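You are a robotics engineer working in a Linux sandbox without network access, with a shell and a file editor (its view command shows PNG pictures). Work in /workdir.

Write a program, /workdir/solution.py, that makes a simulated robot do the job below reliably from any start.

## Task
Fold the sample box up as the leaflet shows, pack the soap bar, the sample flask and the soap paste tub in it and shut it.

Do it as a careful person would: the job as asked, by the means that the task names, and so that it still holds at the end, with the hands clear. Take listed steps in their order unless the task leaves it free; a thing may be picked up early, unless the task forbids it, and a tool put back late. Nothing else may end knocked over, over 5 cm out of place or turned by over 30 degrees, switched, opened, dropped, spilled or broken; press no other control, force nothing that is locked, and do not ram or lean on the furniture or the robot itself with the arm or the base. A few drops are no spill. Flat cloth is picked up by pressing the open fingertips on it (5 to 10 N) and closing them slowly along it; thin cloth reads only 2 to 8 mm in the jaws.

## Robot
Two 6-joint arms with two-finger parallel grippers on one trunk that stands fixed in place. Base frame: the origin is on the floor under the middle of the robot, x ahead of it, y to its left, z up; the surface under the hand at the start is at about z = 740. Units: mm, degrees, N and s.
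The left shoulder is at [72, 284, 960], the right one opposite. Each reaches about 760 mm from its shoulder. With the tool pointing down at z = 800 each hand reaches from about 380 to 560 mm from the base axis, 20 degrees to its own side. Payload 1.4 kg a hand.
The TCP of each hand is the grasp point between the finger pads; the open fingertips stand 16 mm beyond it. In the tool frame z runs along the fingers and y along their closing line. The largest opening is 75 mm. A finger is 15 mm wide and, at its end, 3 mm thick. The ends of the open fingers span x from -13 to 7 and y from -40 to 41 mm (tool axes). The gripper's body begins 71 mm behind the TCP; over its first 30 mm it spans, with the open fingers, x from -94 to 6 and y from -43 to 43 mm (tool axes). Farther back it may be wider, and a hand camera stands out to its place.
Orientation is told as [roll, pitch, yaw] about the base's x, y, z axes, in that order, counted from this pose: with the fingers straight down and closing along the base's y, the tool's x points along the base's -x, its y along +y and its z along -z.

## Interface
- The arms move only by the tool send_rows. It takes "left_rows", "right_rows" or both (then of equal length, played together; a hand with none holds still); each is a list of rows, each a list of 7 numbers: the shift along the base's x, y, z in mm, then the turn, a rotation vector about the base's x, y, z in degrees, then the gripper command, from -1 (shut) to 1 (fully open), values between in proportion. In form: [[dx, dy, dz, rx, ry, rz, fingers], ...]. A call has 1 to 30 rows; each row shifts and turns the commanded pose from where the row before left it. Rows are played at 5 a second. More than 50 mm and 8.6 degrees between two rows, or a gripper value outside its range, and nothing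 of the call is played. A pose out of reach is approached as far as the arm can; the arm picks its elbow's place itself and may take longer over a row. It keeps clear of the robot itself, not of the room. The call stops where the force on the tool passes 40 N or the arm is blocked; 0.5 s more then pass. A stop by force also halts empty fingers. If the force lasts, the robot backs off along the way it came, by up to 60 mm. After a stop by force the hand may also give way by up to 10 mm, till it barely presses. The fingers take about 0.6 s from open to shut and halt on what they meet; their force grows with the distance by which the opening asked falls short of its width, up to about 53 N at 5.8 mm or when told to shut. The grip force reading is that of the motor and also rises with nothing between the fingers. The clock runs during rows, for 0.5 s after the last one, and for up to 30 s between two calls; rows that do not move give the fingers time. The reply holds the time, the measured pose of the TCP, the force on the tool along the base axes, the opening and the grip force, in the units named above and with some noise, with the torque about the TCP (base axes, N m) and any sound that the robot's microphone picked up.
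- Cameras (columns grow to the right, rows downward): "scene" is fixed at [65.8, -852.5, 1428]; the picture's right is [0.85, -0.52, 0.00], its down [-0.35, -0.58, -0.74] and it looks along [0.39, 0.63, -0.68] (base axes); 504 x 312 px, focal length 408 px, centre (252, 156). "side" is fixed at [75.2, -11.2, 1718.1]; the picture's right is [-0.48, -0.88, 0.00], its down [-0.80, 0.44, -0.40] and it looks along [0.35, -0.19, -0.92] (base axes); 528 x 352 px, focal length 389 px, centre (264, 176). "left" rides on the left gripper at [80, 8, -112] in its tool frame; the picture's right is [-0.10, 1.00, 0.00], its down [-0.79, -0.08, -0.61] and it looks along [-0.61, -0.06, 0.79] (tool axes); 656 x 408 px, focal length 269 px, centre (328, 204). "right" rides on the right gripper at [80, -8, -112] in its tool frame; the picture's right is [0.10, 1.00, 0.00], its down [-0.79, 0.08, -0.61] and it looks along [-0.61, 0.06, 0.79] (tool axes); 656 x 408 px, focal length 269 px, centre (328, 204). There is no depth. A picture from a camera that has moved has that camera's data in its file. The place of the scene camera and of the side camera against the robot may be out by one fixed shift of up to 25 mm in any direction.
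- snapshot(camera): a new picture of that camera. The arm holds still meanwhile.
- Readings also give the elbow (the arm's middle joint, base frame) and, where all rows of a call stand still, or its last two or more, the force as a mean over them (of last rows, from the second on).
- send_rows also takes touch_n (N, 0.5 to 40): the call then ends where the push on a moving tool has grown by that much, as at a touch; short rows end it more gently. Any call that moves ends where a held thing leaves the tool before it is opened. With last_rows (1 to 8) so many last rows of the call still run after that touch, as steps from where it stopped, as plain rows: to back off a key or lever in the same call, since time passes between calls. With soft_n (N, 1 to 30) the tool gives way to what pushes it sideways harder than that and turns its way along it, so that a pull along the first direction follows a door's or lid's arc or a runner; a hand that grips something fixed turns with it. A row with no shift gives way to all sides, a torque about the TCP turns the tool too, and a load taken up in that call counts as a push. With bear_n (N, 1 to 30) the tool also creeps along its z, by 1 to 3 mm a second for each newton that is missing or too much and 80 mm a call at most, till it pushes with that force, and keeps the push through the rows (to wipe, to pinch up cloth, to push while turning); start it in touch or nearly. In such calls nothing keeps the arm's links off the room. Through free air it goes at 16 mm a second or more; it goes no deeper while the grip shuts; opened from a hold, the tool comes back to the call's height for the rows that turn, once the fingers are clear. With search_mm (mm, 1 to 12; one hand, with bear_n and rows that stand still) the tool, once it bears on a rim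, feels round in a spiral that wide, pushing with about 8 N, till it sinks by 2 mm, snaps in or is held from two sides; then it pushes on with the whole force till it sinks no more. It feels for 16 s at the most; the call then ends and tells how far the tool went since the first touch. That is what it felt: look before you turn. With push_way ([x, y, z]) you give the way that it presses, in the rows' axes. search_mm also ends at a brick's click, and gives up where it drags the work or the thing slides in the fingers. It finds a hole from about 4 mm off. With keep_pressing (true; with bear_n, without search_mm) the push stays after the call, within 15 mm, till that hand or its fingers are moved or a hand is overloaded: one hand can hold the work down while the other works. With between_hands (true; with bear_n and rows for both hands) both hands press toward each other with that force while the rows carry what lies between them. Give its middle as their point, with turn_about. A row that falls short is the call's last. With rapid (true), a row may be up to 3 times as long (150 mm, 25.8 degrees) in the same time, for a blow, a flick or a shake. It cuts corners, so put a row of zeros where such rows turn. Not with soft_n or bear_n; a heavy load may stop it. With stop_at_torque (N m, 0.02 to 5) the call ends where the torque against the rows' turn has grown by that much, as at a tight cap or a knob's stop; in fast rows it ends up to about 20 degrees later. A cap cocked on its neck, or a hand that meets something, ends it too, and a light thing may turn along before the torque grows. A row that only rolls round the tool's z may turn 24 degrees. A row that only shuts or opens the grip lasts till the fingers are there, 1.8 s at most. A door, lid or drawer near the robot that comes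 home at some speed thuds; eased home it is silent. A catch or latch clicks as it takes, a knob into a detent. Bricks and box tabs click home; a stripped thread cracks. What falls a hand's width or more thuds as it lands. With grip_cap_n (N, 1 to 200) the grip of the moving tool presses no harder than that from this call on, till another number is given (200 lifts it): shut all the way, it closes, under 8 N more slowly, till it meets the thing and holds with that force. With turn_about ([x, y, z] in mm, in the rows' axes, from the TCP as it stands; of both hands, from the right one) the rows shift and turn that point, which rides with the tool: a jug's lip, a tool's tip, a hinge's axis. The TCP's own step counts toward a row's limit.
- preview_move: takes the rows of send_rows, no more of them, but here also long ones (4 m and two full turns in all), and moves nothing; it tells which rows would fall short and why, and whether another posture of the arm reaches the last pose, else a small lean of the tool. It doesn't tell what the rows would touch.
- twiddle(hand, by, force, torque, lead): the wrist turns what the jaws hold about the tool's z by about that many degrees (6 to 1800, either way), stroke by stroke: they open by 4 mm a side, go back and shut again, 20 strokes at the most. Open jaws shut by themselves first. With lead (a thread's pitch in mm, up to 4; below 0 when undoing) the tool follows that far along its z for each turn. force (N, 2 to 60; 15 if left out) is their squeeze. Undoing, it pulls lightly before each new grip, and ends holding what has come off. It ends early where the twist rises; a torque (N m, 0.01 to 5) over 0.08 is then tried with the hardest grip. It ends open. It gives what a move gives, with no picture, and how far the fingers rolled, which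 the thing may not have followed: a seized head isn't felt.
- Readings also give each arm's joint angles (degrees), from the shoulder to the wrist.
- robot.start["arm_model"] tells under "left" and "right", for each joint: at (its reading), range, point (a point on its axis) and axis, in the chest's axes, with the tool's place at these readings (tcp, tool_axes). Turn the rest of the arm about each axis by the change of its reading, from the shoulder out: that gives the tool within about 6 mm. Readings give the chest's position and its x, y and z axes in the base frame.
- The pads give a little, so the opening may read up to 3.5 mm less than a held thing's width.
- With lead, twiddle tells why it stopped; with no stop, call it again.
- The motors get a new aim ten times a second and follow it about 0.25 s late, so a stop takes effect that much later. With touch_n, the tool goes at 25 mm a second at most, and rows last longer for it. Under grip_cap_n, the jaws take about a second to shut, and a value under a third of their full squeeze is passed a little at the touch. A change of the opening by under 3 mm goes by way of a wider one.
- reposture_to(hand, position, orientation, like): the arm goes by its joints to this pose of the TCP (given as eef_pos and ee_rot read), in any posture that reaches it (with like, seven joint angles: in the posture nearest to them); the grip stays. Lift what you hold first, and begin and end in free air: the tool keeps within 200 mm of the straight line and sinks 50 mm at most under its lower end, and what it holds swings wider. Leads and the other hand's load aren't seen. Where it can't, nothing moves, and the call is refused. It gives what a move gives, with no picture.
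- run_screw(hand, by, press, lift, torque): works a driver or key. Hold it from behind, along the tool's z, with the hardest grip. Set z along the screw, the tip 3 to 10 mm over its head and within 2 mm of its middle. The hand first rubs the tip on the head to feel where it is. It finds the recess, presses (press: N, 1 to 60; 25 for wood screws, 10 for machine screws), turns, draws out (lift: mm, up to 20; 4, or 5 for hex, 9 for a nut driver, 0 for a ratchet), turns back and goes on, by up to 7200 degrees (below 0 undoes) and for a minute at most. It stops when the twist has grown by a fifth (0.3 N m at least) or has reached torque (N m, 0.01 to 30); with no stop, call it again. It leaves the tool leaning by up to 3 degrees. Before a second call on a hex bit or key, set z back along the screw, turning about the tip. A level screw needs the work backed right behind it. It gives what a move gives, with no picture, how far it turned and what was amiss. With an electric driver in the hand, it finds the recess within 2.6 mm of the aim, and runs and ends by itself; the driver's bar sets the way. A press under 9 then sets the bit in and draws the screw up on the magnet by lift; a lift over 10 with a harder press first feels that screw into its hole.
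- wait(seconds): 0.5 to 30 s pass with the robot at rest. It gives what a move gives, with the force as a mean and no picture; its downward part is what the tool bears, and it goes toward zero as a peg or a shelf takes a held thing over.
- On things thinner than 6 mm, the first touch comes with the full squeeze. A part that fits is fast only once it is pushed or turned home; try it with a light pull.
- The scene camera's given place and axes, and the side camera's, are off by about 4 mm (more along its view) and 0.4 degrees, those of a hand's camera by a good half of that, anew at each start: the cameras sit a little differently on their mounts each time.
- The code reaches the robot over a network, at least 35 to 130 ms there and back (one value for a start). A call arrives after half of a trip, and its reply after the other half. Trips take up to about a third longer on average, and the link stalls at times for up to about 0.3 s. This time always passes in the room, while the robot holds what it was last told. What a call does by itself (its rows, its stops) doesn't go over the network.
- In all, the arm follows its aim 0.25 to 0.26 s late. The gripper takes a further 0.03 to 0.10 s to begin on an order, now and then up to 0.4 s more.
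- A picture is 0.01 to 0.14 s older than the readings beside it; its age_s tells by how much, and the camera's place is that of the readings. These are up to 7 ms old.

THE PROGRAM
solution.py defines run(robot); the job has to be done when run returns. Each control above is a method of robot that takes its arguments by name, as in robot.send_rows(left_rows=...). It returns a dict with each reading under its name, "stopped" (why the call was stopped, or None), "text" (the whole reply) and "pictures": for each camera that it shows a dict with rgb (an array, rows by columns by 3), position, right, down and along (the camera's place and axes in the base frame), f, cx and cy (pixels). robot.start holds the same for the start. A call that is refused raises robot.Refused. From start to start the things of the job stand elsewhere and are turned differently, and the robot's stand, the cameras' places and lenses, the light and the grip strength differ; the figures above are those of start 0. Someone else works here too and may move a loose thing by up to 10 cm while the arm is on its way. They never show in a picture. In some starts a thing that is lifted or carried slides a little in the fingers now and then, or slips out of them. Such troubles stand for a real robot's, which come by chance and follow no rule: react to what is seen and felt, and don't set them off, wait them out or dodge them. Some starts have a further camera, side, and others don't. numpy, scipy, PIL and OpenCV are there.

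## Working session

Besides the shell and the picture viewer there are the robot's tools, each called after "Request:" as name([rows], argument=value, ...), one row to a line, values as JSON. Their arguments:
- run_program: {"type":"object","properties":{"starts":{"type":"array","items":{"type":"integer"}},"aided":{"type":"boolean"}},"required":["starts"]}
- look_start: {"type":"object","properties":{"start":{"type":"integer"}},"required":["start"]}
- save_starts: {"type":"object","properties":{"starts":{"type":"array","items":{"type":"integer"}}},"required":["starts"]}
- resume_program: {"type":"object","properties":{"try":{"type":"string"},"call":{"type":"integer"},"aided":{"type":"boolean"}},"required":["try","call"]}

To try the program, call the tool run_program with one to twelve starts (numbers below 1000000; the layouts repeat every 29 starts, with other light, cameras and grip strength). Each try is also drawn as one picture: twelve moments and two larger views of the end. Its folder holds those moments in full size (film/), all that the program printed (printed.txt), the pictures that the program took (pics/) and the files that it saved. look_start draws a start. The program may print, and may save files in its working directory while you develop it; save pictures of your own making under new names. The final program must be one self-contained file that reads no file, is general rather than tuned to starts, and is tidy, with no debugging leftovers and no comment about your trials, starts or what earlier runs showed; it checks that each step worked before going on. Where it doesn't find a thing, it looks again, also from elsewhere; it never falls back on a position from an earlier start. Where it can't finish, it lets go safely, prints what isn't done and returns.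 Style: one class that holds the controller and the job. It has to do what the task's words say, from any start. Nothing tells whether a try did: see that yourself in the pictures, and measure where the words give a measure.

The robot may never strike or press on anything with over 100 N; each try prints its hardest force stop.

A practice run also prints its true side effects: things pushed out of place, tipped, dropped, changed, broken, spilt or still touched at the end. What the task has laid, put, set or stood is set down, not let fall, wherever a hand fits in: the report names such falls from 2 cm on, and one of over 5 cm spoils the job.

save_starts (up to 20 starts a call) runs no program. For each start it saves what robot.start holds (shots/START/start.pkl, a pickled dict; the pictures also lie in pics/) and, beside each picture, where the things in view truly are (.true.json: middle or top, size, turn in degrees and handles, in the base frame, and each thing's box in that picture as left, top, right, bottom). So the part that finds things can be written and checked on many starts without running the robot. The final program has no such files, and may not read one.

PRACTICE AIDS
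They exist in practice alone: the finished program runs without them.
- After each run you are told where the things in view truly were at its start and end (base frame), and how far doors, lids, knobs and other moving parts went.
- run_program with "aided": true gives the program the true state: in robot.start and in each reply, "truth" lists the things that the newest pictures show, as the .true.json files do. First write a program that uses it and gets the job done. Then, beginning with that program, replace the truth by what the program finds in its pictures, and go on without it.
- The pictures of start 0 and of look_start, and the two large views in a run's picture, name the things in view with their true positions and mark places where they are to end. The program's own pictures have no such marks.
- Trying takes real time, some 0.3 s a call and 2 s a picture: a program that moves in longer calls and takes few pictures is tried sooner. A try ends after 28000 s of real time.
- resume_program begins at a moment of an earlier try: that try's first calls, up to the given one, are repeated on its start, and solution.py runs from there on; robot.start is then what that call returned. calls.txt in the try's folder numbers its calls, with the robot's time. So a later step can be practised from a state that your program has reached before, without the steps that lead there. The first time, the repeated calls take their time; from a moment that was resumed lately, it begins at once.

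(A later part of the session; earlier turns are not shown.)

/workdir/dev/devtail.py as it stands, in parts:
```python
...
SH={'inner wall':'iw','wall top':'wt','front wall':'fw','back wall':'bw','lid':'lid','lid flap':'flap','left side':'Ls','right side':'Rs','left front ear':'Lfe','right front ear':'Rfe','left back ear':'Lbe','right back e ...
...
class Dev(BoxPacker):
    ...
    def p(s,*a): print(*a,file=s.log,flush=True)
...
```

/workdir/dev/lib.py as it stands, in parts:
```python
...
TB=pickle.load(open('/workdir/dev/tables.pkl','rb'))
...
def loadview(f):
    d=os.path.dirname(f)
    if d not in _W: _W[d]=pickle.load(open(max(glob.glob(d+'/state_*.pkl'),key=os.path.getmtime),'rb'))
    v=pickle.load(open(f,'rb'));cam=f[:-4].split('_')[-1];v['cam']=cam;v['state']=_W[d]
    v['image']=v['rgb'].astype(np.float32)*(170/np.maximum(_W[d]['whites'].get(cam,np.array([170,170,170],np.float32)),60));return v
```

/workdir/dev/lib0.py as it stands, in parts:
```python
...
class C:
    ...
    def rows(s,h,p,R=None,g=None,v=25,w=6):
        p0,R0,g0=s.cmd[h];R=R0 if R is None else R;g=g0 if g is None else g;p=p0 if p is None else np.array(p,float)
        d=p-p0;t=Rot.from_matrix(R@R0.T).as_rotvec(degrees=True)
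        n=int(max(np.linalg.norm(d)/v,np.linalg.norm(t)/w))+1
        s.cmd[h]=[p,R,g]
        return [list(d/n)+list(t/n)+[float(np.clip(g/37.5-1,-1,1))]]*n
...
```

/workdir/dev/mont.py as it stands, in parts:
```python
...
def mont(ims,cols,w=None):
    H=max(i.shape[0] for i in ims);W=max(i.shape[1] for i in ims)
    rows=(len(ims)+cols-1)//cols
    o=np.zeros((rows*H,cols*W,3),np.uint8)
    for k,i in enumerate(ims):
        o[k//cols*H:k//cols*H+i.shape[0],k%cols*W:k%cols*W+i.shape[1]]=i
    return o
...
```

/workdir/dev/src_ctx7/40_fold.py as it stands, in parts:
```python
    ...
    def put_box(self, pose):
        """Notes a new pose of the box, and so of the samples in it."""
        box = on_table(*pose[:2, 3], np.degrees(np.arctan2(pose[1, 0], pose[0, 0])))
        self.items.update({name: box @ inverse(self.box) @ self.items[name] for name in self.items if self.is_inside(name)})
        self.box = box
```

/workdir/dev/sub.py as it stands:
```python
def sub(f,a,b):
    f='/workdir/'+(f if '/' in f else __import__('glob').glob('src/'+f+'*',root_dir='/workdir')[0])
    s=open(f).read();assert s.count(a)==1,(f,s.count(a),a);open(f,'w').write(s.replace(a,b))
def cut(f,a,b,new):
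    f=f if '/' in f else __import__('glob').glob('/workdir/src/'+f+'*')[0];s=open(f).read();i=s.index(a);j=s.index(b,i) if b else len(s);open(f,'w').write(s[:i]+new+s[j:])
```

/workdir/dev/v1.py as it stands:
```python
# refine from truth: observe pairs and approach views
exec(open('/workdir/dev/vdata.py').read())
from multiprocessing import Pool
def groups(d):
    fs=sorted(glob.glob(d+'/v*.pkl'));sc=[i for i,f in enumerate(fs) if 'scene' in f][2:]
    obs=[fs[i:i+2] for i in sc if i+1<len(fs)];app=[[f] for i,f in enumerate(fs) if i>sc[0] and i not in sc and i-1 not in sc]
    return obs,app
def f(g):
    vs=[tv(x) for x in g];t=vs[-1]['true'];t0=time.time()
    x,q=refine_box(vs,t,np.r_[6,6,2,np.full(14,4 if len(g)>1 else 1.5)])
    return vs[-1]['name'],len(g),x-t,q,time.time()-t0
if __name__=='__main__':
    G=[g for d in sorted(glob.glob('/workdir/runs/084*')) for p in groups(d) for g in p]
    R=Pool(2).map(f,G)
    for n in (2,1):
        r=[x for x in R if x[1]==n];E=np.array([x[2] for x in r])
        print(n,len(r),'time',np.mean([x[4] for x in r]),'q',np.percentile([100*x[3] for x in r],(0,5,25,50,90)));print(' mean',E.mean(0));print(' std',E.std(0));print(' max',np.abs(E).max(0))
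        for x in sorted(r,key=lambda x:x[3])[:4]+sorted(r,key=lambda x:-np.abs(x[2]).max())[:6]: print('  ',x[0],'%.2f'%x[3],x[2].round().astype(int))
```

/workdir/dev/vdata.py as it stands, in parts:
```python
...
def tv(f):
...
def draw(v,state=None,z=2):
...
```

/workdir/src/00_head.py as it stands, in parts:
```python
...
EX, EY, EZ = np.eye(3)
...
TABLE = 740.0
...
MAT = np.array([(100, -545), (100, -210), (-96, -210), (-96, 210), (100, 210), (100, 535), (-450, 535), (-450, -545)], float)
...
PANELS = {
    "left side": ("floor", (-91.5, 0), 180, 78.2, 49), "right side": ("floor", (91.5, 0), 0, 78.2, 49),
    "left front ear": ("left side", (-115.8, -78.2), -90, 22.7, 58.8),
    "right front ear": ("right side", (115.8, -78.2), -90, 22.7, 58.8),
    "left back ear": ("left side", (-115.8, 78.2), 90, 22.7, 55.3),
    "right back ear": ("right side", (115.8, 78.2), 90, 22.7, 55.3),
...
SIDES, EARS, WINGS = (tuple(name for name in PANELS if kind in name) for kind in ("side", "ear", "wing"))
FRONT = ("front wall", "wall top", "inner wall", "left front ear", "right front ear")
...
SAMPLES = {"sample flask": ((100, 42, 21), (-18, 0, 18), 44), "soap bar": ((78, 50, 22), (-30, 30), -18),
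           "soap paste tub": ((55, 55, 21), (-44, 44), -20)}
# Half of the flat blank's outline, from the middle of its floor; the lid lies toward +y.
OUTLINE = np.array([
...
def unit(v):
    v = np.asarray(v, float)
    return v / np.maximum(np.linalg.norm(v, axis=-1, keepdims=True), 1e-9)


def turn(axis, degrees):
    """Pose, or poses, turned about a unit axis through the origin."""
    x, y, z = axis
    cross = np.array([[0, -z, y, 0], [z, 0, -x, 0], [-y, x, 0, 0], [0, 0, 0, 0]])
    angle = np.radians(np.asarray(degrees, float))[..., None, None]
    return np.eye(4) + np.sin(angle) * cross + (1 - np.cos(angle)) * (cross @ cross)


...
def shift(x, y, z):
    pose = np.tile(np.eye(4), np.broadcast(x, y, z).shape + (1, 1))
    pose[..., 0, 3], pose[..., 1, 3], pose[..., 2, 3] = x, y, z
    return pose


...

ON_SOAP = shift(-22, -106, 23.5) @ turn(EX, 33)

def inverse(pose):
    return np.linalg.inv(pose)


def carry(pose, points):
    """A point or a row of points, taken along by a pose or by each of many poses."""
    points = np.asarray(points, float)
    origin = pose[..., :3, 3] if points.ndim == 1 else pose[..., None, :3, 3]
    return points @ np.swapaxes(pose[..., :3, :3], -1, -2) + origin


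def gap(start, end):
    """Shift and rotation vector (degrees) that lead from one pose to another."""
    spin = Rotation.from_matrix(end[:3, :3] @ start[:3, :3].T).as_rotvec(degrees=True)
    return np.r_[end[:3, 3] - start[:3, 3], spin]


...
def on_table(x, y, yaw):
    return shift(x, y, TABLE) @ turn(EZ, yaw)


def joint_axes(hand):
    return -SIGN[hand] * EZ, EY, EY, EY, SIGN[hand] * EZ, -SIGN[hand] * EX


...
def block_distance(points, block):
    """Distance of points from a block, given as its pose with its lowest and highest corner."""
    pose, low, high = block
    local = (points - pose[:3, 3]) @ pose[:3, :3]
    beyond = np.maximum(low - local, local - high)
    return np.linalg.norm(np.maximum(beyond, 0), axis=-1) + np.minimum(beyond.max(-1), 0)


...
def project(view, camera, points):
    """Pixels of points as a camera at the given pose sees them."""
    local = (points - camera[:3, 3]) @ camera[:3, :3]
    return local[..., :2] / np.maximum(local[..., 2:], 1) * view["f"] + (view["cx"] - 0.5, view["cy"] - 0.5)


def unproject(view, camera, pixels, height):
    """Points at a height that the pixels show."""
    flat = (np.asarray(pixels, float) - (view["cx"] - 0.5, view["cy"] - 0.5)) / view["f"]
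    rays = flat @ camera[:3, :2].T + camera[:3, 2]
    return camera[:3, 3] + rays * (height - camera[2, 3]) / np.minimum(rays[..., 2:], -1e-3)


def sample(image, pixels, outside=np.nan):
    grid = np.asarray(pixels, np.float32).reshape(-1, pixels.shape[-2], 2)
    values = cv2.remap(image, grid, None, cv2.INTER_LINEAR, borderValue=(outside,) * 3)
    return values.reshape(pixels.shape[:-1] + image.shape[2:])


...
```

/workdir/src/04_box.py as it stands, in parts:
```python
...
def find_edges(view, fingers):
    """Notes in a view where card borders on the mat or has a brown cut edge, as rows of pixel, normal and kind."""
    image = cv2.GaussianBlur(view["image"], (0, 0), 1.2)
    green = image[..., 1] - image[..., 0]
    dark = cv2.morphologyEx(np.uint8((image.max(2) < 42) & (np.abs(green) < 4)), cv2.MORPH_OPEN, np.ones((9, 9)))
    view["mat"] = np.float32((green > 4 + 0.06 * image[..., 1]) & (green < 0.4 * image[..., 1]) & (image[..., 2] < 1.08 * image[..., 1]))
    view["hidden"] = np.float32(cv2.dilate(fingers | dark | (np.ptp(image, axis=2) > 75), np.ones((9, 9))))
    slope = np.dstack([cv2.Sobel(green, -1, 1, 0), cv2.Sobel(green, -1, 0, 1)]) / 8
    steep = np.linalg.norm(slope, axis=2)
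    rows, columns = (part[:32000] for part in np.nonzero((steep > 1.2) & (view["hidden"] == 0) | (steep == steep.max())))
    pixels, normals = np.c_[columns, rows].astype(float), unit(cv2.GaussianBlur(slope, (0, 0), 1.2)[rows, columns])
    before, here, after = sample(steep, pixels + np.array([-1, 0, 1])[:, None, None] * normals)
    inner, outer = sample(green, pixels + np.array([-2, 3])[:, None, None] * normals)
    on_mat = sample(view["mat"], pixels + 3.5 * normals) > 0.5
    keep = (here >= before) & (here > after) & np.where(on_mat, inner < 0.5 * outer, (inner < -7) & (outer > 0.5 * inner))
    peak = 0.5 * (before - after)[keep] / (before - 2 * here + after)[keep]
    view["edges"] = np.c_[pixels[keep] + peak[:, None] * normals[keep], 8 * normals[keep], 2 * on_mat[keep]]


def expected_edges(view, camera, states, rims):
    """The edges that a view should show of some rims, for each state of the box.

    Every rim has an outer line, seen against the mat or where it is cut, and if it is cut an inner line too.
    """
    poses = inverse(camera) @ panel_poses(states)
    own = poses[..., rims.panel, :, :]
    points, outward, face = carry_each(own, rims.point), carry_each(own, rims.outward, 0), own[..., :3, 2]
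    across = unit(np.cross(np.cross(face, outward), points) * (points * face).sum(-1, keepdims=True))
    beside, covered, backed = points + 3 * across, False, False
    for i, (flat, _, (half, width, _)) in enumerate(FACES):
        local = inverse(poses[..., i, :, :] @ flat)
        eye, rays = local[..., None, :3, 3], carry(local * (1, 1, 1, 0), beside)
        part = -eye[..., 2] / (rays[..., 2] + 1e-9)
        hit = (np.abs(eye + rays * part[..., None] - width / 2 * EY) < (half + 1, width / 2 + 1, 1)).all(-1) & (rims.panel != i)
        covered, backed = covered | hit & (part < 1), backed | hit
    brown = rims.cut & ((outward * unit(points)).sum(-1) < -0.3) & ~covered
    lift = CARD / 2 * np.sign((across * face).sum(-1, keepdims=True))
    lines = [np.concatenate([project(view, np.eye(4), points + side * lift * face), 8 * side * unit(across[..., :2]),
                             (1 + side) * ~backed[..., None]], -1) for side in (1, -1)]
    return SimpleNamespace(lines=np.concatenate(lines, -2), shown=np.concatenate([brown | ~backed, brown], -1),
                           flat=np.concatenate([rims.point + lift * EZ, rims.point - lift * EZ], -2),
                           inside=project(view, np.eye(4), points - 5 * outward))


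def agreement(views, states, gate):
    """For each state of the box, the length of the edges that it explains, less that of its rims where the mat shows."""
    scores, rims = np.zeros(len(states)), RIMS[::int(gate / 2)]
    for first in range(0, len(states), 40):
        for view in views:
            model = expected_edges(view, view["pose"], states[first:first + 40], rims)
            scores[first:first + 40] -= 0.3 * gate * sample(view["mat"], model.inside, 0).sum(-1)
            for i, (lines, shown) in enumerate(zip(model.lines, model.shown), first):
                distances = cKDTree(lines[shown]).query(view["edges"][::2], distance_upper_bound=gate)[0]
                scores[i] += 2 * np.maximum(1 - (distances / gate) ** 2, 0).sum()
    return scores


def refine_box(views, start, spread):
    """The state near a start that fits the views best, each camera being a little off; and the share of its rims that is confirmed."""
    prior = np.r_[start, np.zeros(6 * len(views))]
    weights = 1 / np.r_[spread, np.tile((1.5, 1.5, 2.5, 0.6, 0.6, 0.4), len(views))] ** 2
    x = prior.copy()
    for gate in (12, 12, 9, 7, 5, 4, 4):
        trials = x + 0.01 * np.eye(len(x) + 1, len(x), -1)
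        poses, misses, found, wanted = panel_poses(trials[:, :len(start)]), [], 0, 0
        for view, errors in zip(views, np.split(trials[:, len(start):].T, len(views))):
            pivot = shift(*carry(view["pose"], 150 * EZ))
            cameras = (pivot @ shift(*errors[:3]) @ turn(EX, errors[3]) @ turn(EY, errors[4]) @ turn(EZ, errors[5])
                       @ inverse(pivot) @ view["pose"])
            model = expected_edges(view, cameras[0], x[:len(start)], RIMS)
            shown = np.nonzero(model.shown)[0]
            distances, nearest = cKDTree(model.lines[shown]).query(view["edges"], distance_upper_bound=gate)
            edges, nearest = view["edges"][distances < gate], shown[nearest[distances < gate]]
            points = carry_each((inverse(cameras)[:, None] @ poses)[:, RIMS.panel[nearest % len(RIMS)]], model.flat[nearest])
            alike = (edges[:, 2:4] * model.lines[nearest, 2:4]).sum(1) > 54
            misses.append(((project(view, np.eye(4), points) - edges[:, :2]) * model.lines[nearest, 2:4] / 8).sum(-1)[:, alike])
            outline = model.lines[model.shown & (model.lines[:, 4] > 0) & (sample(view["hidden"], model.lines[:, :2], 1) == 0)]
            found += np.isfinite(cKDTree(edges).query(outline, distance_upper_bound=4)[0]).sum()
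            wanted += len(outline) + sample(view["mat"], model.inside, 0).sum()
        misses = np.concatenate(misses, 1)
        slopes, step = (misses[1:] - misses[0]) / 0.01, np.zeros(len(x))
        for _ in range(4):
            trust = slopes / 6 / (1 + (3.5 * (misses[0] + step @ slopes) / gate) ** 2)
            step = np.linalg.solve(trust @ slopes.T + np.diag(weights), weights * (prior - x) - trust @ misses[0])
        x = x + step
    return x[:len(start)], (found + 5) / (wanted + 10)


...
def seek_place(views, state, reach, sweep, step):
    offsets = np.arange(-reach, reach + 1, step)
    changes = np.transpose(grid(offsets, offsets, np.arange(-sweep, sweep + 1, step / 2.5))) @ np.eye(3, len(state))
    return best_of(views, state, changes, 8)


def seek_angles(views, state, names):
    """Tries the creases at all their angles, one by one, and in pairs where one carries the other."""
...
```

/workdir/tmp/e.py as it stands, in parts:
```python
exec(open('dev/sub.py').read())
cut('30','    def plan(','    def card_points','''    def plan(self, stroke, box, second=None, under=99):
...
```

```bash
cd /workdir; cat >> src/04_box.py <<'E'
def fit_box(views, state, names, reach):
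    """The state of the box, sought within a reach (mm) of its last place and at all angles of the named creases."""
    state = seek_place(views[:1], state, reach, 0.7 * reach, 16 if reach > 50 else 10)
    for _ in range(3):
        before, _ = refine_box(views, state, np.r_[10, 10, 4, np.full(len(PANELS), 0.5)])
        state = seek_angles(views, before, names)
        steady = np.array_equal(state, before)
        state[3:] *= state[3:] > 4
        state, confirmed = refine_box(views, state, np.r_[6, 6, 2, np.where(state[3:], 4, 1)])
        if steady:
            break
    return state, confirmed


E
cat > dev/v2.py <<'E'
exec(open('/workdir/dev/v1.py').read().split('def f(')[0])
NAMES=[n for n in PANELS if n not in('wall top','inner wall','lid')]
def f(a):
    g,prev,seed=a;vs=[tv(x) for x in g];t=vs[-1]['true'];p=tv(prev)['true'];rng=np.random.default_rng(seed)
    p[:3]=t[:3]+rng.uniform(-1,1,3)*(18,18,10)
    if t[11]>85: p[9:12]=90
    t0=time.time();x,q=fit_box(vs,p,NAMES,20)
    e=x-t;e[10]+=e[11]+e[9];e[11]=0;e[13]+=e[12]
    return vs[-1]['name'],len(g),e,q,time.time()-t0,t,p
if __name__=='__main__':
    G=[]
    for d in sorted(glob.glob('/workdir/runs/%s*'%sys.argv[1])):
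        o=groups(d)[0];G+=[(b,a[-1],len(G)+i) for i,(a,b) in enumerate(zip(o,o[1:]))]
    r=Pool(2).map(f,G[::int(sys.argv[2])]);E=np.array([x[2] for x in r])
    print(len(r),'time',np.mean([x[4] for x in r]),'q',np.percentile([100*x[3] for x in r],(0,5,25,50,90)));print(' mean',E.mean(0));print(' mad',1.48*np.median(np.abs(E),0));print(' max',np.abs(E).max(0))
    for x in sorted(r,key=lambda x:-np.abs(x[2]).max())[:14]:
        print('  ',x[0],'%.2f'%x[3],*['%s %d>%d got %d'%((['x','y','yaw']+[SH[n] for n in PANELS])[i],x[6][i],x[5][i],x[5][i]+x[2][i]) for i in np.nonzero(np.abs(x[2])>5)[0]])
E
time python3 dev/v2.py 084 2
```

```text
70 time 3.9164752994264873 q [42.2 55.9 73.8 84.5 94.5]
 mean [ 0.3 -0.5 -0.1  2.2  0.4  0.2 -3.4 -0.1  0.2  0.4 -7.4  0.   1.1  1.6 -0.8  0.4  2.6]
 mad [2.4 1.7 0.5 2.1 1.5 0.5 0.8 0.8 0.7 0.7 1.1 0.  0.4 0.5 0.1 0.2 0.3]
 max [ 22.6   5.8   1.1  51.1   6.1  98.2  74.4   4.2   2.6   7.7 145.3   0.   55.6  94.3  59.7   9.3  81.6]
   084_start11/v438_left 0.57 wt 90>88 got -57 flap 0>0 got 15 Rw 0>84 got 79
   084_start23/v060_left 0.47 x 278>260 got 283 Ls 0>0 got 18 Lfe 0>0 got 99 wt 0>0 got 11
   084_start23/v139_left 0.64 x 282>266 got 271 bw 0>0 got 55 lid 0>0 got 94
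   084_start3/v121_left 0.60 Lfe 0>88 got 0
   084_start11/v297_left 0.70 Rw 0>0 got 81
   084_start11/v478_left 0.79 Rfe 89>89 got 15 wt 90>88 got 18
   084_start11/v497_left 0.80 Rfe 89>89 got 15 wt 90>88 got 18
   084_start2/v120_left 0.93 Lfe -1>61 got 0
   084_start0/v499_right 0.85 Lfe 89>89 got 105 Rfe 89>89 got 125 wt 90>88 got 27
   084_start0/v457_right 0.88 Lfe 89>89 got 105 wt 90>88 got 27
   084_start17/v139_left 0.81 Rfe 0>60 got 0
   084_start0/v284_right 0.84 Lfe 89>89 got 115 wt 90>88 got 29
   084_start0/v419_right 0.83 flap 0>60 got 0 Lw 93>93 got 99
   084_start17/v061_left 0.75 Ls 0>0 got 51
real	2m27.981s
user	4m39.934s
sys	0m2.220s
```

```bash
cd /workdir; cat > dev/v3.py <<'E'
exec(open('/workdir/dev/vdata.py').read())
ims=[]
for n in sys.argv[1:]:
    f=glob.glob(f'/workdir/runs/{n}*.pkl')[0];fs=sorted(glob.glob(os.path.dirname(f)+'/v*.pkl'));i=fs.index(f)
    for g in fs[i-1:i+1]:
        v=tv(g);im=draw(v,v['true']);ims.append(cv2.resize(im,(490,305),interpolation=cv2.INTER_AREA))
cv2.imwrite('/workdir/tmp/a.png',mont(ims,4))
E
python3 dev/v3.py 084_start23/v060 084_start23/v139 084_start3/v121 084_start11/v297 084_start2/v120 084_start17/v139 084_start0/v419 084_start17/v061
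```

```text
(no output)
```

View /workdir/tmp/a.png

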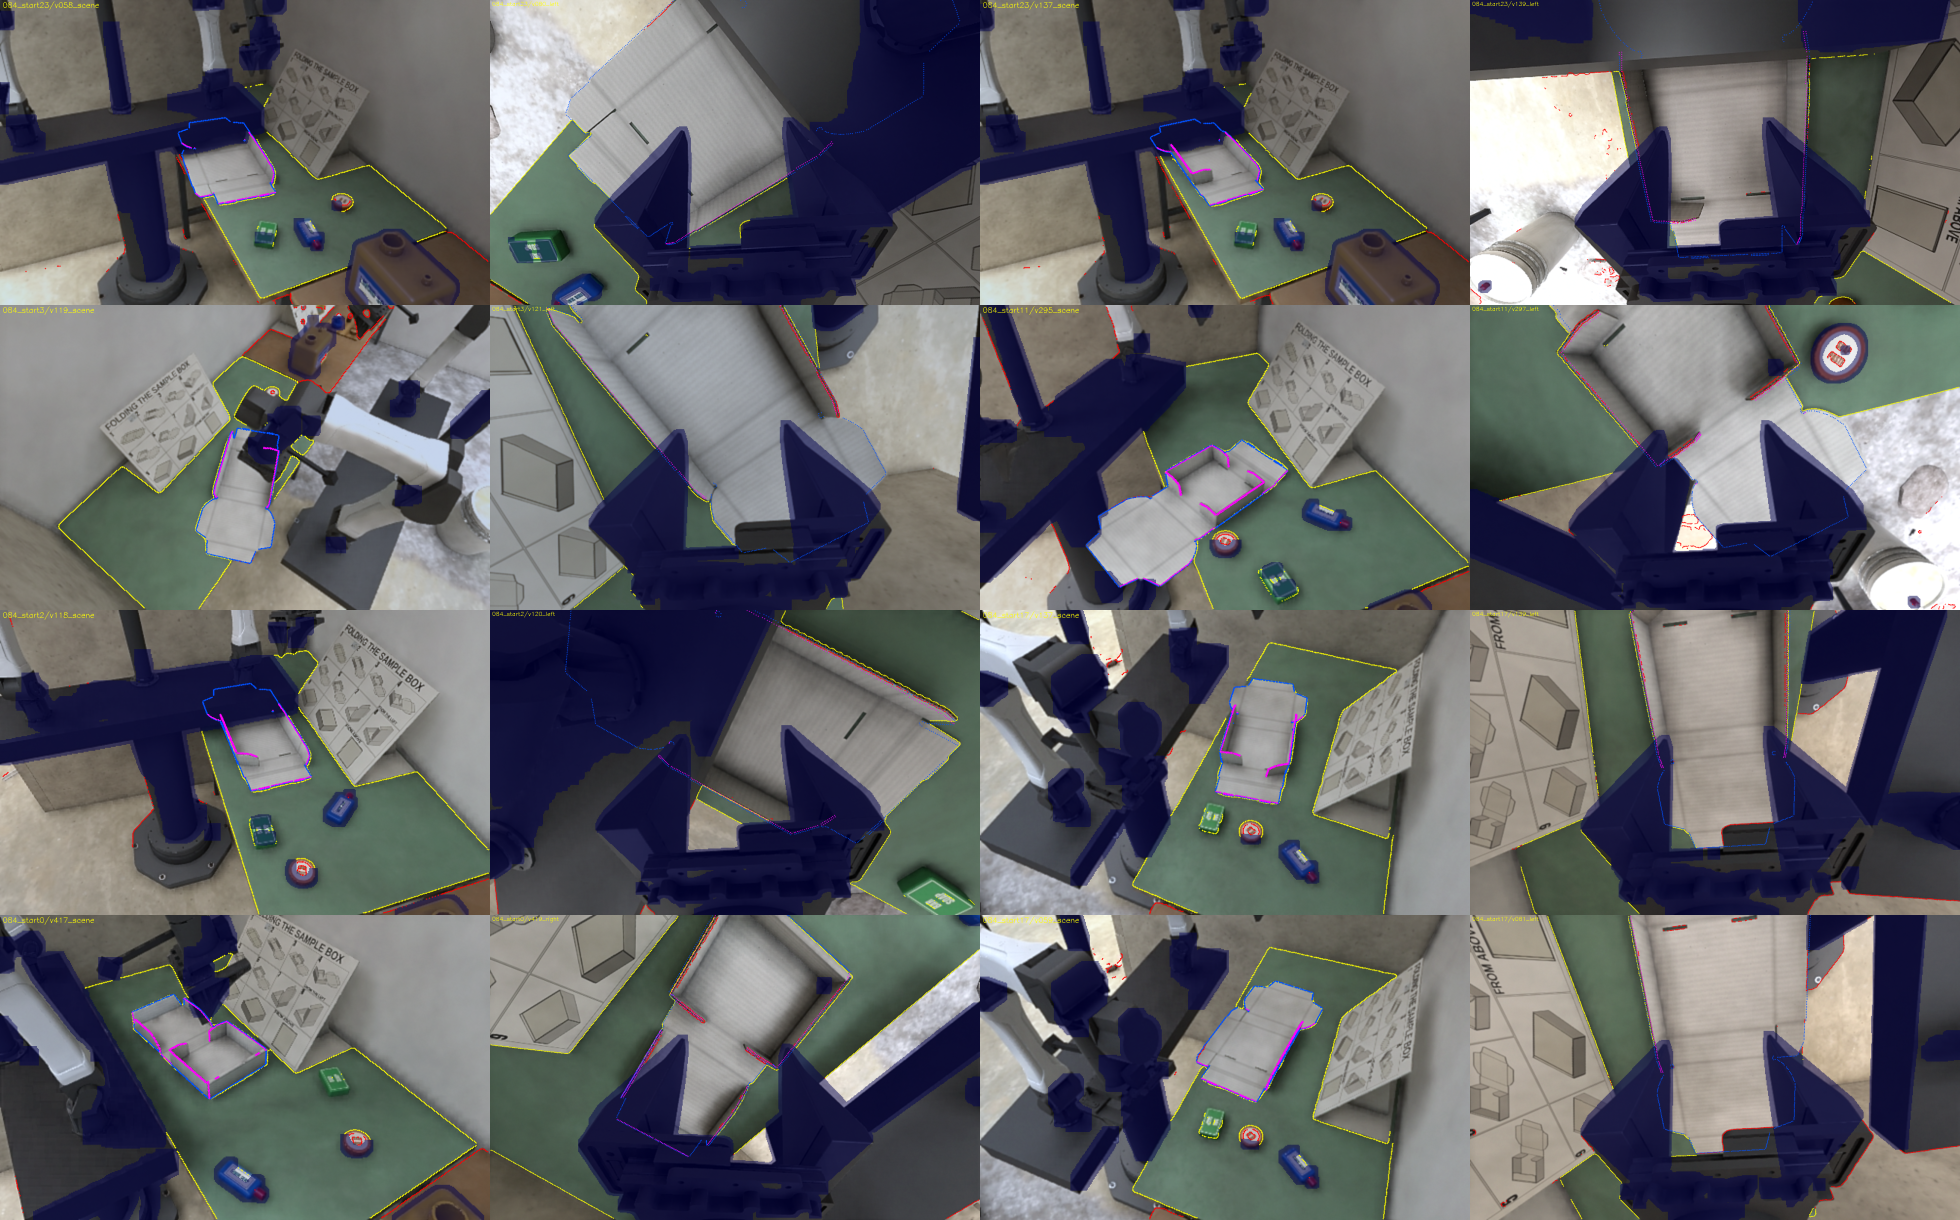

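```bash
cd /workdir; python3 - <<'E'
exec(open('dev/sub.py').read())
sub('04','2 * on_mat[keep]]','20 * on_mat[keep]]')
sub('04','''    slope = np.dstack([cv2.Sobel(green''','''    contrast = cv2.morphologyEx(image[..., 0], cv2.MORPH_GRADIENT, np.ones((9, 9))) / (image[..., 0] + 30)
    view["plain"] = np.float32(contrast < 0.12) * (1 - view["hidden"]) * (image[..., 1] > 70)
    slope = np.dstack([cv2.Sobel(green''')
sub('04','(steep > 1.2)','(steep > 0.8)')
sub('04','(inner < -7) & (outer > 0.5 * inner))','(inner < -5) & (outer > 0.5 * inner) & (beyond > 0.6 * inner))')
sub('04','inner, outer = sample(green, pixels + np.array([-2, 3])','beyond, inner, outer = sample(green, pixels + np.array([-10, -2, 3])')
cut('04','    lines = [np.concatenate([project','def agreement','''    normals = 8 * unit(across[..., :2])
    lines = [np.concatenate([project(view, np.eye(4), points + side * lift * face), side * normals, 0 * lift + kind], -1)
             for side, kind in ((1, 20), (1, 0), (-1, 0))]
    against = (sample(view["mat"], project(view, np.eye(4), points - 6 * outward), 0)
               + sample(view["plain"], lines[0][..., :2], 0) * (brown | ~backed))
    return SimpleNamespace(lines=np.concatenate(lines, -2), shown=np.concatenate([~backed, brown, brown], -1),
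                           flat=np.concatenate([rims.point + side * lift * EZ for side in (1, 1, -1)], -2),
                           against=(against * view["f"] / np.maximum(points[..., 2], 50)).mean(-1) * STEP * len(RIMS) / 2)


''')
sub('04','''0.3 * gate * sample(view["mat"], model.inside, 0).sum(-1)''','model.against')
cut('04','            outline = model.lines[','        misses = np.conc','''            found, against = found + alike.sum(), against + model.against
''')
sub('04','found, wanted =','found, against =')
sub('04','(found + 5) / (wanted + 10)','found / (found + 3 * against + 20)')
sub('dev/v2.py','fit_box(vs,p,NAMES,20)','fit_box(vs,p,[n for n in NAMES if t[11]<85 or n not in FRONT+SIDES],20)')
E
python3 dev/v1.py | cut -c1-130; python3 dev/v2.py 084 2
```

```text
2 148 time 0.12826074941738233 q [68.1 88.2 96.2 97.3 98.6]
 mean [-0.1 -0.3 -0.1  0.7  0.3  0.   0.1 -0.1 -0.1  1.5 -1.4 -1.1  1.7 -1.5 -0.5  0.3  0.5]
 std [1.6 1.4 0.4 1.3 1.3 0.6 0.7 1.2 0.9 1.4 1.3 1.4 1.7 2.  1.4 1.1 1.2]
 max [4.1 4.  1.2 4.7 2.8 2.1 2.1 6.6 4.6 6.1 6.3 6.7 9.3 9.1 4.5 5.  4.3]
   084_start3/v037_left 0.68 [-1  4 -1 -1 -2  0  2  0  2  3  0  0  0 -1  0  0  1]
   084_start3/v059_left 0.70 [-1  4  0  1 -1  0  2  0  2  2  0  0  0 -1  0  0  0]
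   084_start2/v035_left 0.72 [ 1  0  0  0  1 -1 -1  0  0  0  0 -1  0  0  0  0  0]
   084_start2/v060_left 0.72 [ 2 -1  0  0 -2 -1  0  0  0  0  0 -1  0  0  0  0  0]
   084_start3/v308_left 0.96 [-3  3  0  2  0  1  0  0 -1  1  1  0  9 -9 -4  1  1]
   084_start17/v259_left 0.98 [ 1 -2  1  0  1  0  0 -1  0  2 -4 -3  6 -7  2  0  3]
   084_start13/v280_left 0.99 [ 1 -1  0  1  0  1  1  0  0  6 -6 -7  5 -5  0  0 -1]
   084_start13/v078_left 0.98 [ 3  0 -1 -1  0 -1  0  7 -1  2 -2 -2  2 -2 -2  0  0]
   084_start3/v351_left 0.89 [ 1  3  1  0  2  0 -1  0  0  1 -2  2  6 -6 -1  0  1]
   084_start3/v367_left 0.92 [ 2  2  1  0  2  0  0  0 -1  1 -2  1  6 -6 -1  0  0]
1 140 time 0.06616810389927455 q [51.4 74.1 89.  95.2 97.9]
 mean [-0.2  0.2  0.   0.8  0.9  0.1  0.   0.1  0.   0.1 -0.4 -0.3  0.1 -0.   0.   0.   0.2]
 std [1.7 1.6 0.5 1.1 1.  0.5 0.5 0.4 0.6 0.6 0.7 0.6 0.4 0.3 0.3 0.3 0.5]
 max [5.5 4.9 1.8 4.  4.6 1.8 2.8 1.7 3.4 2.  3.2 3.6 1.6 1.6 1.7 1.6 2.2]
   084_start2/v411_left 0.51 [ 0 -1  1  0 -1  0  0  0  0  0  0  0  0  0  0  0  0]
   084_start2/v367_left 0.58 [0 0 0 1 0 0 0 0 0 0 0 0 0 0 0 0 0]
   084_start2/v389_left 0.59 [0 0 0 0 0 0 1 0 0 0 0 0 0 0 0 0 0]
   084_start0/v041_right 0.72 [0 2 0 0 1 0 0 0 1 0 0 0 0 0 0 0 0]
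   084_start0/v168_right 0.97 [-5 -2 -1  1  2  0  0  0  0  0  0  0  0  0  0  0  1]
   084_start0/v511_right 0.94 [-5 -1  0  0  0  0  0  0  0  0  0  0  0  0  0  0  2]
   084_start3/v178_left 0.97 [ 0  5  0  0  2  0  0 -1  0  0  0  0  1 -1  0  0  1]
   084_start2/v239_left 0.91 [ 0  3  0  0  5  0  1  0  0  0 -2 -2  0  0  0  0  0]
   084_start11/v416_right 0.81 [-5  0  0  0  0  0  0  1  0  0  0  0  0  0  0  0  0]
   084_start2/v123_left 0.92 [ 1  0  1  4  0  0  0  0  0 -1 -2 -2  0  0  0  0  0]
70 time 3.624174336024693 q [36.3 90.9 96.2 97.2 98.6]
 mean [ 0.2 -0.6 -0.   2.3  0.3 -2.2 -1.7 -0.1  0.2  1.8  0.6  0.   1.1  1.  -1.   0.6  0.7]
 mad [2.4 1.8 0.5 2.1 1.7 0.4 0.7 0.7 0.7 0.8 0.9 0.  0.4 0.5 0.1 0.2 0.3]
 max [ 14.3   8.9   1.1  64.8  11.2  88.   60.2   1.3   2.3  89.6 102.    0.   55.3  55.3  59.7   9.3  14.1]
   084_start23/v060_left 0.36 x 278>260 got 275 y 258>275 got 266 Ls 0>0 got 65 Rs 0>80 got 69 fw 0>0 got 90 wt 0>0 got 101
   084_start3/v121_left 0.95 Lfe 0>88 got 0 Rw 0>0 got 14
   084_start2/v120_left 0.98 Lfe -1>61 got 0
   084_start17/v139_left 0.96 Rfe 0>60 got 0
   084_start0/v419_right 0.96 flap 0>60 got 0 Lw 93>93 got 100
   084_start23/v139_left 0.92 bw 0>0 got 55 lid 0>0 got 55
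   084_start3/v153_left 0.94 y 238>239 got 245 Rfe 0>47 got 0
   084_start1/v145_left 0.98 Rfe 61>89 got 61
   084_start23/v180_left 0.96 Rfe 69>89 got 70
   084_start3/v235_left 0.96 Rfe 89>84 got 89 wt 0>11 got -1
   084_start3/v351_left 0.89 Rw 0>0 got 12
   084_start13/v267_left 0.97 fw 0>0 got 7 wt 0>8 got -2
   084_start23/v288_left 0.97 x 431>415 got 422 Ls 83>82 got 92 Rs 82>82 got 76
   084_start13/v064_left 0.97 Lw 0>0 got 9
```

```bash
cd /workdir; ls -d runs/07* runs/08[0-3]* | tr '\n' ' '; python3 - <<'E'
exec(open('dev/vdata.py').read())
rng=np.random.default_rng(0);rows={n:[] for n in SAMPLES}
fs=glob.glob('runs/08[34]*/v*.pkl');rng.shuffle(fs)
fs2=[f for f in glob.glob('runs/07[1-9]*/v*.pkl')+glob.glob('runs/08[0-2]*/v*.pkl') if glob.glob(os.path.dirname(f)+'/state*')];rng.shuffle(fs2)
for k,f in enumerate(fs2+fs):
    if min(map(len,rows.values()))>=24: break
    v=loadview(f)
    if v['cam']=='scene' and rng.random()<.6: continue
    for t in v['seen']:
        n=t['name']
        if n in SAMPLES and len(rows[n])<(6 if k<len(fs2) else 24):
            c=np.array(t['centre']);p=project(v,v['pose'],c);r=75*v['f']/((c-v['pose'][:3,3])@v['pose'][:3,2])
            if not(0<p[0]<2*v['cx'] and 0<p[1]<2*v['cy']): continue
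            im=cv2.warpAffine(np.clip(v['image'],0,255).astype(np.uint8),np.array([[r/64,0,p[0]-r],[0,r/64,p[1]-r]]),(128,128),flags=cv2.WARP_INVERSE_MAP|1)
            rows[n].append(im[:,:,::-1])
pickle.dump(rows,open('tmp/crops.pkl','wb'))
cv2.imwrite('tmp/a.png',mont(sum(rows.values(),[]),12))
E
```

```text
runs/070_start18 runs/071_start18 runs/072_start18 runs/073_start18 runs/074_start18 runs/075_start18 runs/076_start18 runs/077_start18 runs/078_start18 runs/079_start18 runs/080_start18 runs/081_start18 runs/082_start18 runs/083_start4 
```

View /workdir/tmp/a.png

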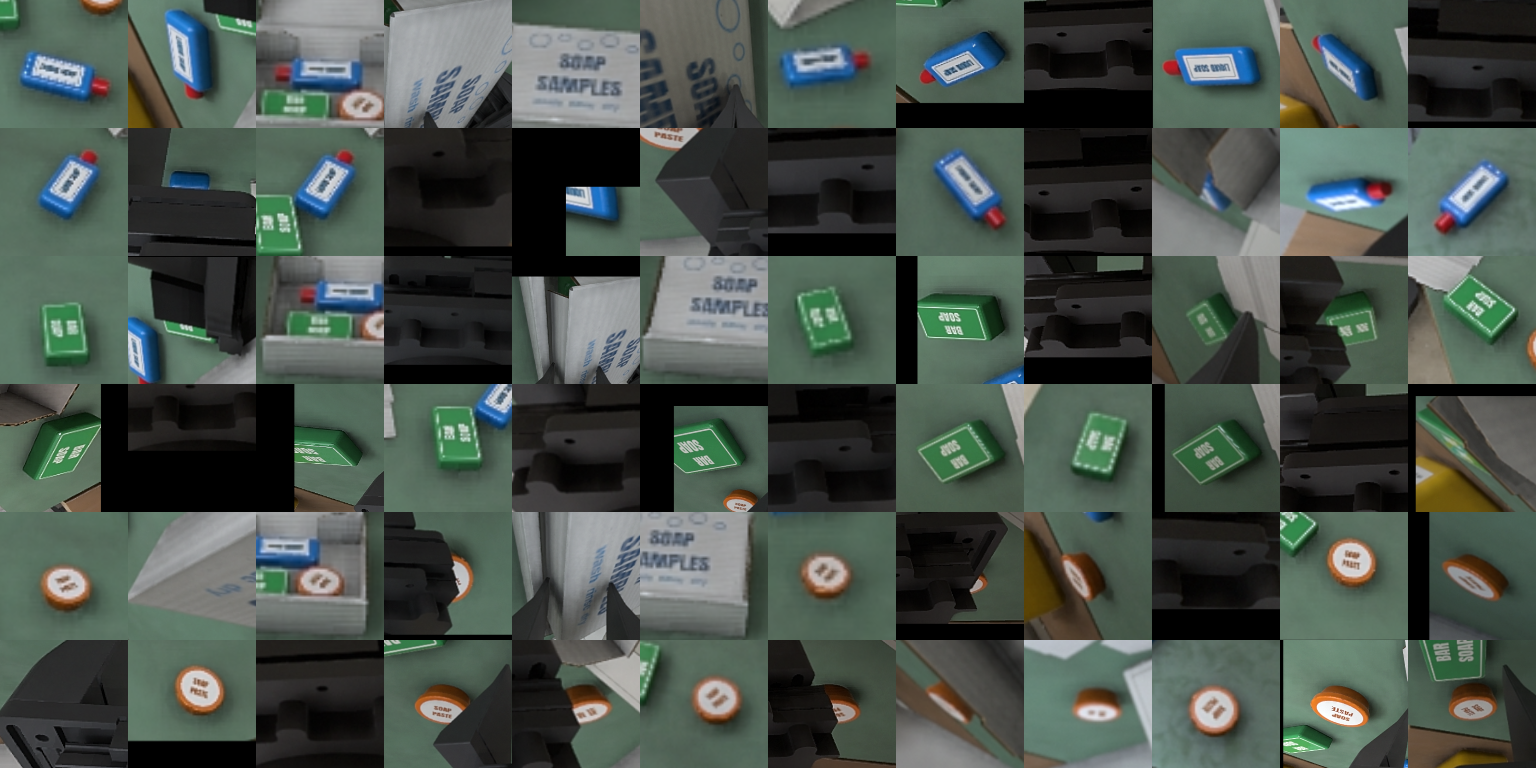

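```bash
cd /workdir; cat > src/045_samples.py <<'E'
def sample_corners(name):
    """Points that span a sample, from its middle."""
    length, width, height = SAMPLES[name][0]
    radius = 5 if length > width else width / 2
    ring = radius * COMPASS + np.sign(COMPASS) * (length / 2 - radius, width / 2 - radius, 0)
    points = np.r_[ring + (height / 2 - 1.5) * EZ, ring - (height / 2 - 1.5) * EZ]
    if name == "sample flask":
        return np.r_[np.minimum(points, 34), 9.5 * COMPASS[:, ::-1] + length / 2 * EX]
    return points


def sample_blobs(name, view, table):
    """The pixels of each patch on the table that has a sample's colours, the largest first."""
    hue, saturation, value = np.moveaxis(cv2.cvtColor(cv2.GaussianBlur(view["image"], (0, 0), 0.6), cv2.COLOR_RGB2HSV), -1, 0)
    mask = np.any([(np.abs((hue - middle + 180) % 360 - 180) < spread) & (saturation > least) & (saturation * value > 65 * least)
                   for middle, spread, least in HUES[name]], 0)
    _, labels, sizes, centres = cv2.connectedComponentsWithStats(cv2.dilate(np.uint8(mask), np.ones((5, 5))))
    spots = unproject(view, view["pose"], centres, TABLE + 12)
    near = block_distance(spots, (table, (*MAT.min(0), -99), (*MAT.max(0), 99))) < 5
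    return [np.argwhere(mask & (labels == i))[:, ::-1] for i in np.argsort(-sizes[:, 4]) if i and near[i] and sizes[i, 4] > 90]


def fit_sample(name, view, blob, guess=None):
    """The pose in which a sample's silhouette spans a patch of its colours, and the share of the silhouette that then fits."""
    reaches, corners = blob @ COMPASS[:, :2].T, sample_corners(name)
    clear = sample(view["covered"], blob[reaches.argmax(0)] + 3 * COMPASS[:, :2], 1) == 0
    middle = unproject(view, view["pose"], blob.mean(0), TABLE + 12)
    starts = [(*middle[:2], yaw, 0) for yaw in range(0, 360, 45)] if guess is None else [
        (*guess[:2, 3], heading(guess) + flip, 0) for flip in (0, 180)]

    def pose(x):
        return on_table(*x[:3]) @ shift(0, 0, SAMPLES[name][0][2] / 2 + x[3])

    def misfit(x, start):
        lack = (project(view, view["pose"], carry(pose(x), corners)) @ COMPASS[:, :2].T).max(0) - reaches.max(0) - 0.5
        return np.r_[np.where(clear, lack, np.minimum(lack, 0)), (x - start) / (20, 20, 40, 1.5)]

    fit = min((least_squares(misfit, start, args=(start,), loss="cauchy", f_scale=2, max_nfev=30) for start in starts), key=lambda fit: fit.cost)
    return pose(fit.x * (1, 1, 1, fit.x[3] > 12)), np.mean(clear & (np.abs(fit.fun[:-4]) < 2.5))


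E
mv src/045_samples.py src/04s_samples.py; python3 - <<'E'
exec(open('dev/sub.py').read())
sub('04_','''    view["hidden"] = np.float32(cv2.dilate(fingers | dark | (np.ptp(image, axis=2) > 75), np.ones((9, 9))))''','''    view["covered"] = np.float32(fingers | dark)
    view["hidden"] = np.float32(cv2.dilate(fingers | dark | (np.ptp(image, axis=2) > 75), np.ones((9, 9))))''')
sub('00','''# Half of the flat''','''# The colours of each sample: a hue, how far it may be off, and the least saturation.
HUES = {"sample flask": ((210, 22, 0.5), (355, 12, 0.5)), "soap bar": ((130, 25, 0.45),), "soap paste tub": ((24, 14, 0.52),)}
# Half of the flat''')
sub('00','''ON_SOAP = ''','''COMPASS = turn(EZ, np.arange(5, 360, 10))[:, :3, 0]
ON_SOAP = ''')
sub('00','''def joint_axes''','''def heading(pose):
    return np.degrees(np.arctan2(pose[1, 0], pose[0, 0]))


def joint_axes''')
sub('40','np.degrees(np.arctan2(pose[1, 0], pose[0, 0]))','heading(pose)')
E
cat > dev/v4.py <<'E'
exec(open('/workdir/dev/vdata.py').read())
from multiprocessing import Pool
def f(fn):
    v=tv(fn);o=[]
    for n in SAMPLES:
        if n not in v['T']: continue
        t=v['T'][n];P=v['state']['off']@shift(*t['centre'])@turn(EZ,t['yaw'])
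        fits=[fit_sample(n,v,b) for b in sample_blobs(n,v,v['state']['table'])[:3]]
        p,q=max(fits,key=lambda f:f[1],default=(P,0))
        L=inverse(P)@p;o.append((v['name'],n,q,*L[:3,3],(heading(L)+90)%180-90 if 'tub' not in n else 0,np.linalg.norm((P-v['pose'])[:3,3])))
    return o
if __name__=='__main__':
    fs=[f for d in glob.glob('/workdir/runs/%s*'%sys.argv[1]) for f in sorted(glob.glob(d+'/v*.pkl'))[14:]]
    R=sum(Pool(2).map(f,fs),[])
    for n in SAMPLES:
      for sc in (1,0):
        r=[x for x in R if x[1]==n and ('scene' in x[0])==sc];A=np.array([x[2:] for x in r]);g=A[:,0]>.6
        print(n,sc,len(r),'q',np.histogram(A[:,0],[0,.01,.3,.45,.6,.8,1.1])[0],'mean',A[g,1:5].mean(0),'std',A[g,1:5].std(0))
        for x in sorted([x for x in r if x[2]>.45],key=lambda x:-np.abs(x[3:7]).max())[:3]: print('     ',x[0],np.array(x[2:]))
E
time python3 dev/v4.py 084
```

```text
sample flask 1 148 q [ 18   0   0   0   0 130] mean [-3.3  2.   0.5 -0.3] std [12.9 12.9  0.   0.9]
      084_start23/v306_scene [   1.   -52.8  -16.4    0.5   -0.7 1093.3]
      084_start23/v318_scene [   1.   -52.8  -16.4    0.5   -0.7 1093.3]
      084_start23/v324_scene [   1.   -47.3  -13.9    0.5   -1.2 1093.3]
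sample flask 0 288 q [176   0  30  31  10  41] mean [146.1  59.6   0.5  -2.1] std [400.2 418.8   0.   20.2]
      084_start23/v288_left [   1.  2198.1 2850.2    0.5   53.2  372.9]
      084_start23/v098_left [   1.  1710.7  442.     0.5   -2.6  522. ]
      084_start17/v241_left [  0.9 732.5  62.7   0.5  23.4 366. ]
soap bar 1 148 q [18  0  0 12 23 95] mean [-1.8  3.   0.   1.7] std [21.1 12.   0.   2.7]
      084_start13/v419_scene [  1.  -53.9  26.5   0.    2.3 834.4]
      084_start13/v278_scene [  1.  -53.9  26.4   0.    2.3 834.4]
      084_start13/v036_scene [  1.  -53.6  26.3   0.    2.2 834.4]
soap bar 0 288 q [174   3  15  31  18  47] mean [-21.3 -36.2   0.    7.9] std [228.3 476.1   0.   26.7]
      084_start2/v354_left [    1.  -1294.9 -3698.9     0.     57.8   329.9]
      084_start3/v311_left [   1.  -868.   865.8    0.   -32.6  521.6]
      084_start2/v038_left [   1.  -836.   524.     0.   -82.2  395.6]
soap paste tub 1 148 q [18  0 33  0 54 43] mean [-2.7 -1.7  0.5  0. ] std [1.9 3.3 0.  0. ]
      084_start0/v470_scene [  0.9  -3.3  -7.2   0.5   0.  868.8]
      084_start0/v163_scene [  0.9  -3.4  -7.2   0.5   0.  868.8]
      084_start0/v182_scene [  0.9  -3.4  -7.2   0.5   0.  868.8]
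soap paste tub 0 288 q [203   4   8  13   9  51] mean [-8.5 34.2  0.5  0. ] std [174.  345.4   0.    0. ]
      084_start11/v264_right [   1.   198.  1891.5    0.5    0.   196. ]
      084_start1/v109_left [   0.8  748.4 1474.6    0.5    0.   289. ]
      084_start2/v294_left [    0.9   382.6 -1139.5     0.5     0.    438.9]
real	0m45.578s
user	1m21.261s
sys	0m2.023s
```

```bash
cd /workdir; python3 - <<'E'
exec(open('dev/vdata.py').read())
ims=[]
for n in ('13/v036_scene','23/v306_scene','3/v119_scene','1/v143_scene'):
    v=tv(f'runs/084_start{n}.pkl');im=np.clip(v['image'],0,255).astype(np.uint8)[:,:,::-1].copy()
    print([(t['name'],t['centre']) for t in v['seen'] if t['name'] in SAMPLES],v['state']['off'][:2],gap(np.eye(4),v['state']['table']),TB[int(n.split('/')[0])])
    for k in SAMPLES:
        for b in sample_blobs(k,v,v['state']['table']):
            im[b[:,1],b[:,0]]=(255,0,255);p,q=fit_sample(k,v,b);print('  ',k,len(b),p[:3,3],q)
    ims.append(cv2.resize(im,None,fx=1.5,fy=1.5))
cv2.imwrite('tmp/a.png',mont(ims,2))
E
```

```text
[('soap bar', [613.0, -54.0, 751.0]), ('sample flask', [569.0, -234.0, 750.0]), ('soap paste tub', [706.0, -205.0, 750.0])] [[ 1.  -0.   0.  -1.7]
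 [ 0.   1.   0.   3.2]] [539. 294. 740.   0.   0.  45.] [545.6 271.9  46. ]
   sample flask 283 [ 544.5 -223.3  750.5] 1.0
   soap bar 236 [565.1 -10.3 751. ] 1.0
   soap paste tub 61 [ 731.3 -206.3  750.5] 0.3888888888888889
[('soap bar', [656.0, 253.0, 751.0]), ('sample flask', [677.0, 368.0, 750.0]), ('soap paste tub', [601.0, 550.0, 750.0])] [[ 1.   0.   0.  -3.3]
 [-0.   1.   0.   1.4]] [224. 588. 740.   0.   0.  90.] [225.4 577.7  90. ]
   sample flask 217 [634.8 400.7 750.5] 1.0
   soap bar 356 [654.8 252.8 751. ] 0.8888888888888888
   soap paste tub 78 [598.8 550.7 750.5] 0.6944444444444444
[('soap bar', [463.0, -67.0, 751.0]), ('sample flask', [383.0, -172.0, 750.0]), ('soap paste tub', [563.0, -175.0, 750.0])] [[ 1.   0.   0.  -4.3]
 [-0.   1.   0.   9.4]] [735. 231. 740.   0.   0.   0.] [740.1 214.7   0. ]
[('soap bar', [562.0, -18.0, 751.0]), ('sample flask', [517.0, -173.0, 750.0]), ('soap paste tub', [625.0, 111.0, 750.0])] [[ 1.  -0.   0.  -1. ]
 [ 0.   1.   0.   2.5]] [469. 357. 740.   0.   0.  46.] [468.3 353.1  46. ]
   sample flask 235 [ 478.7 -143.9  750.5] 0.9444444444444444
   soap bar 281 [558.4 -14.  751. ] 1.0
   soap paste tub 91 [620.8 114.5 750.5] 0.6666666666666666
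   soap paste tub 42 [ 668.  -166.4  750.5] 0.3055555555555556
```

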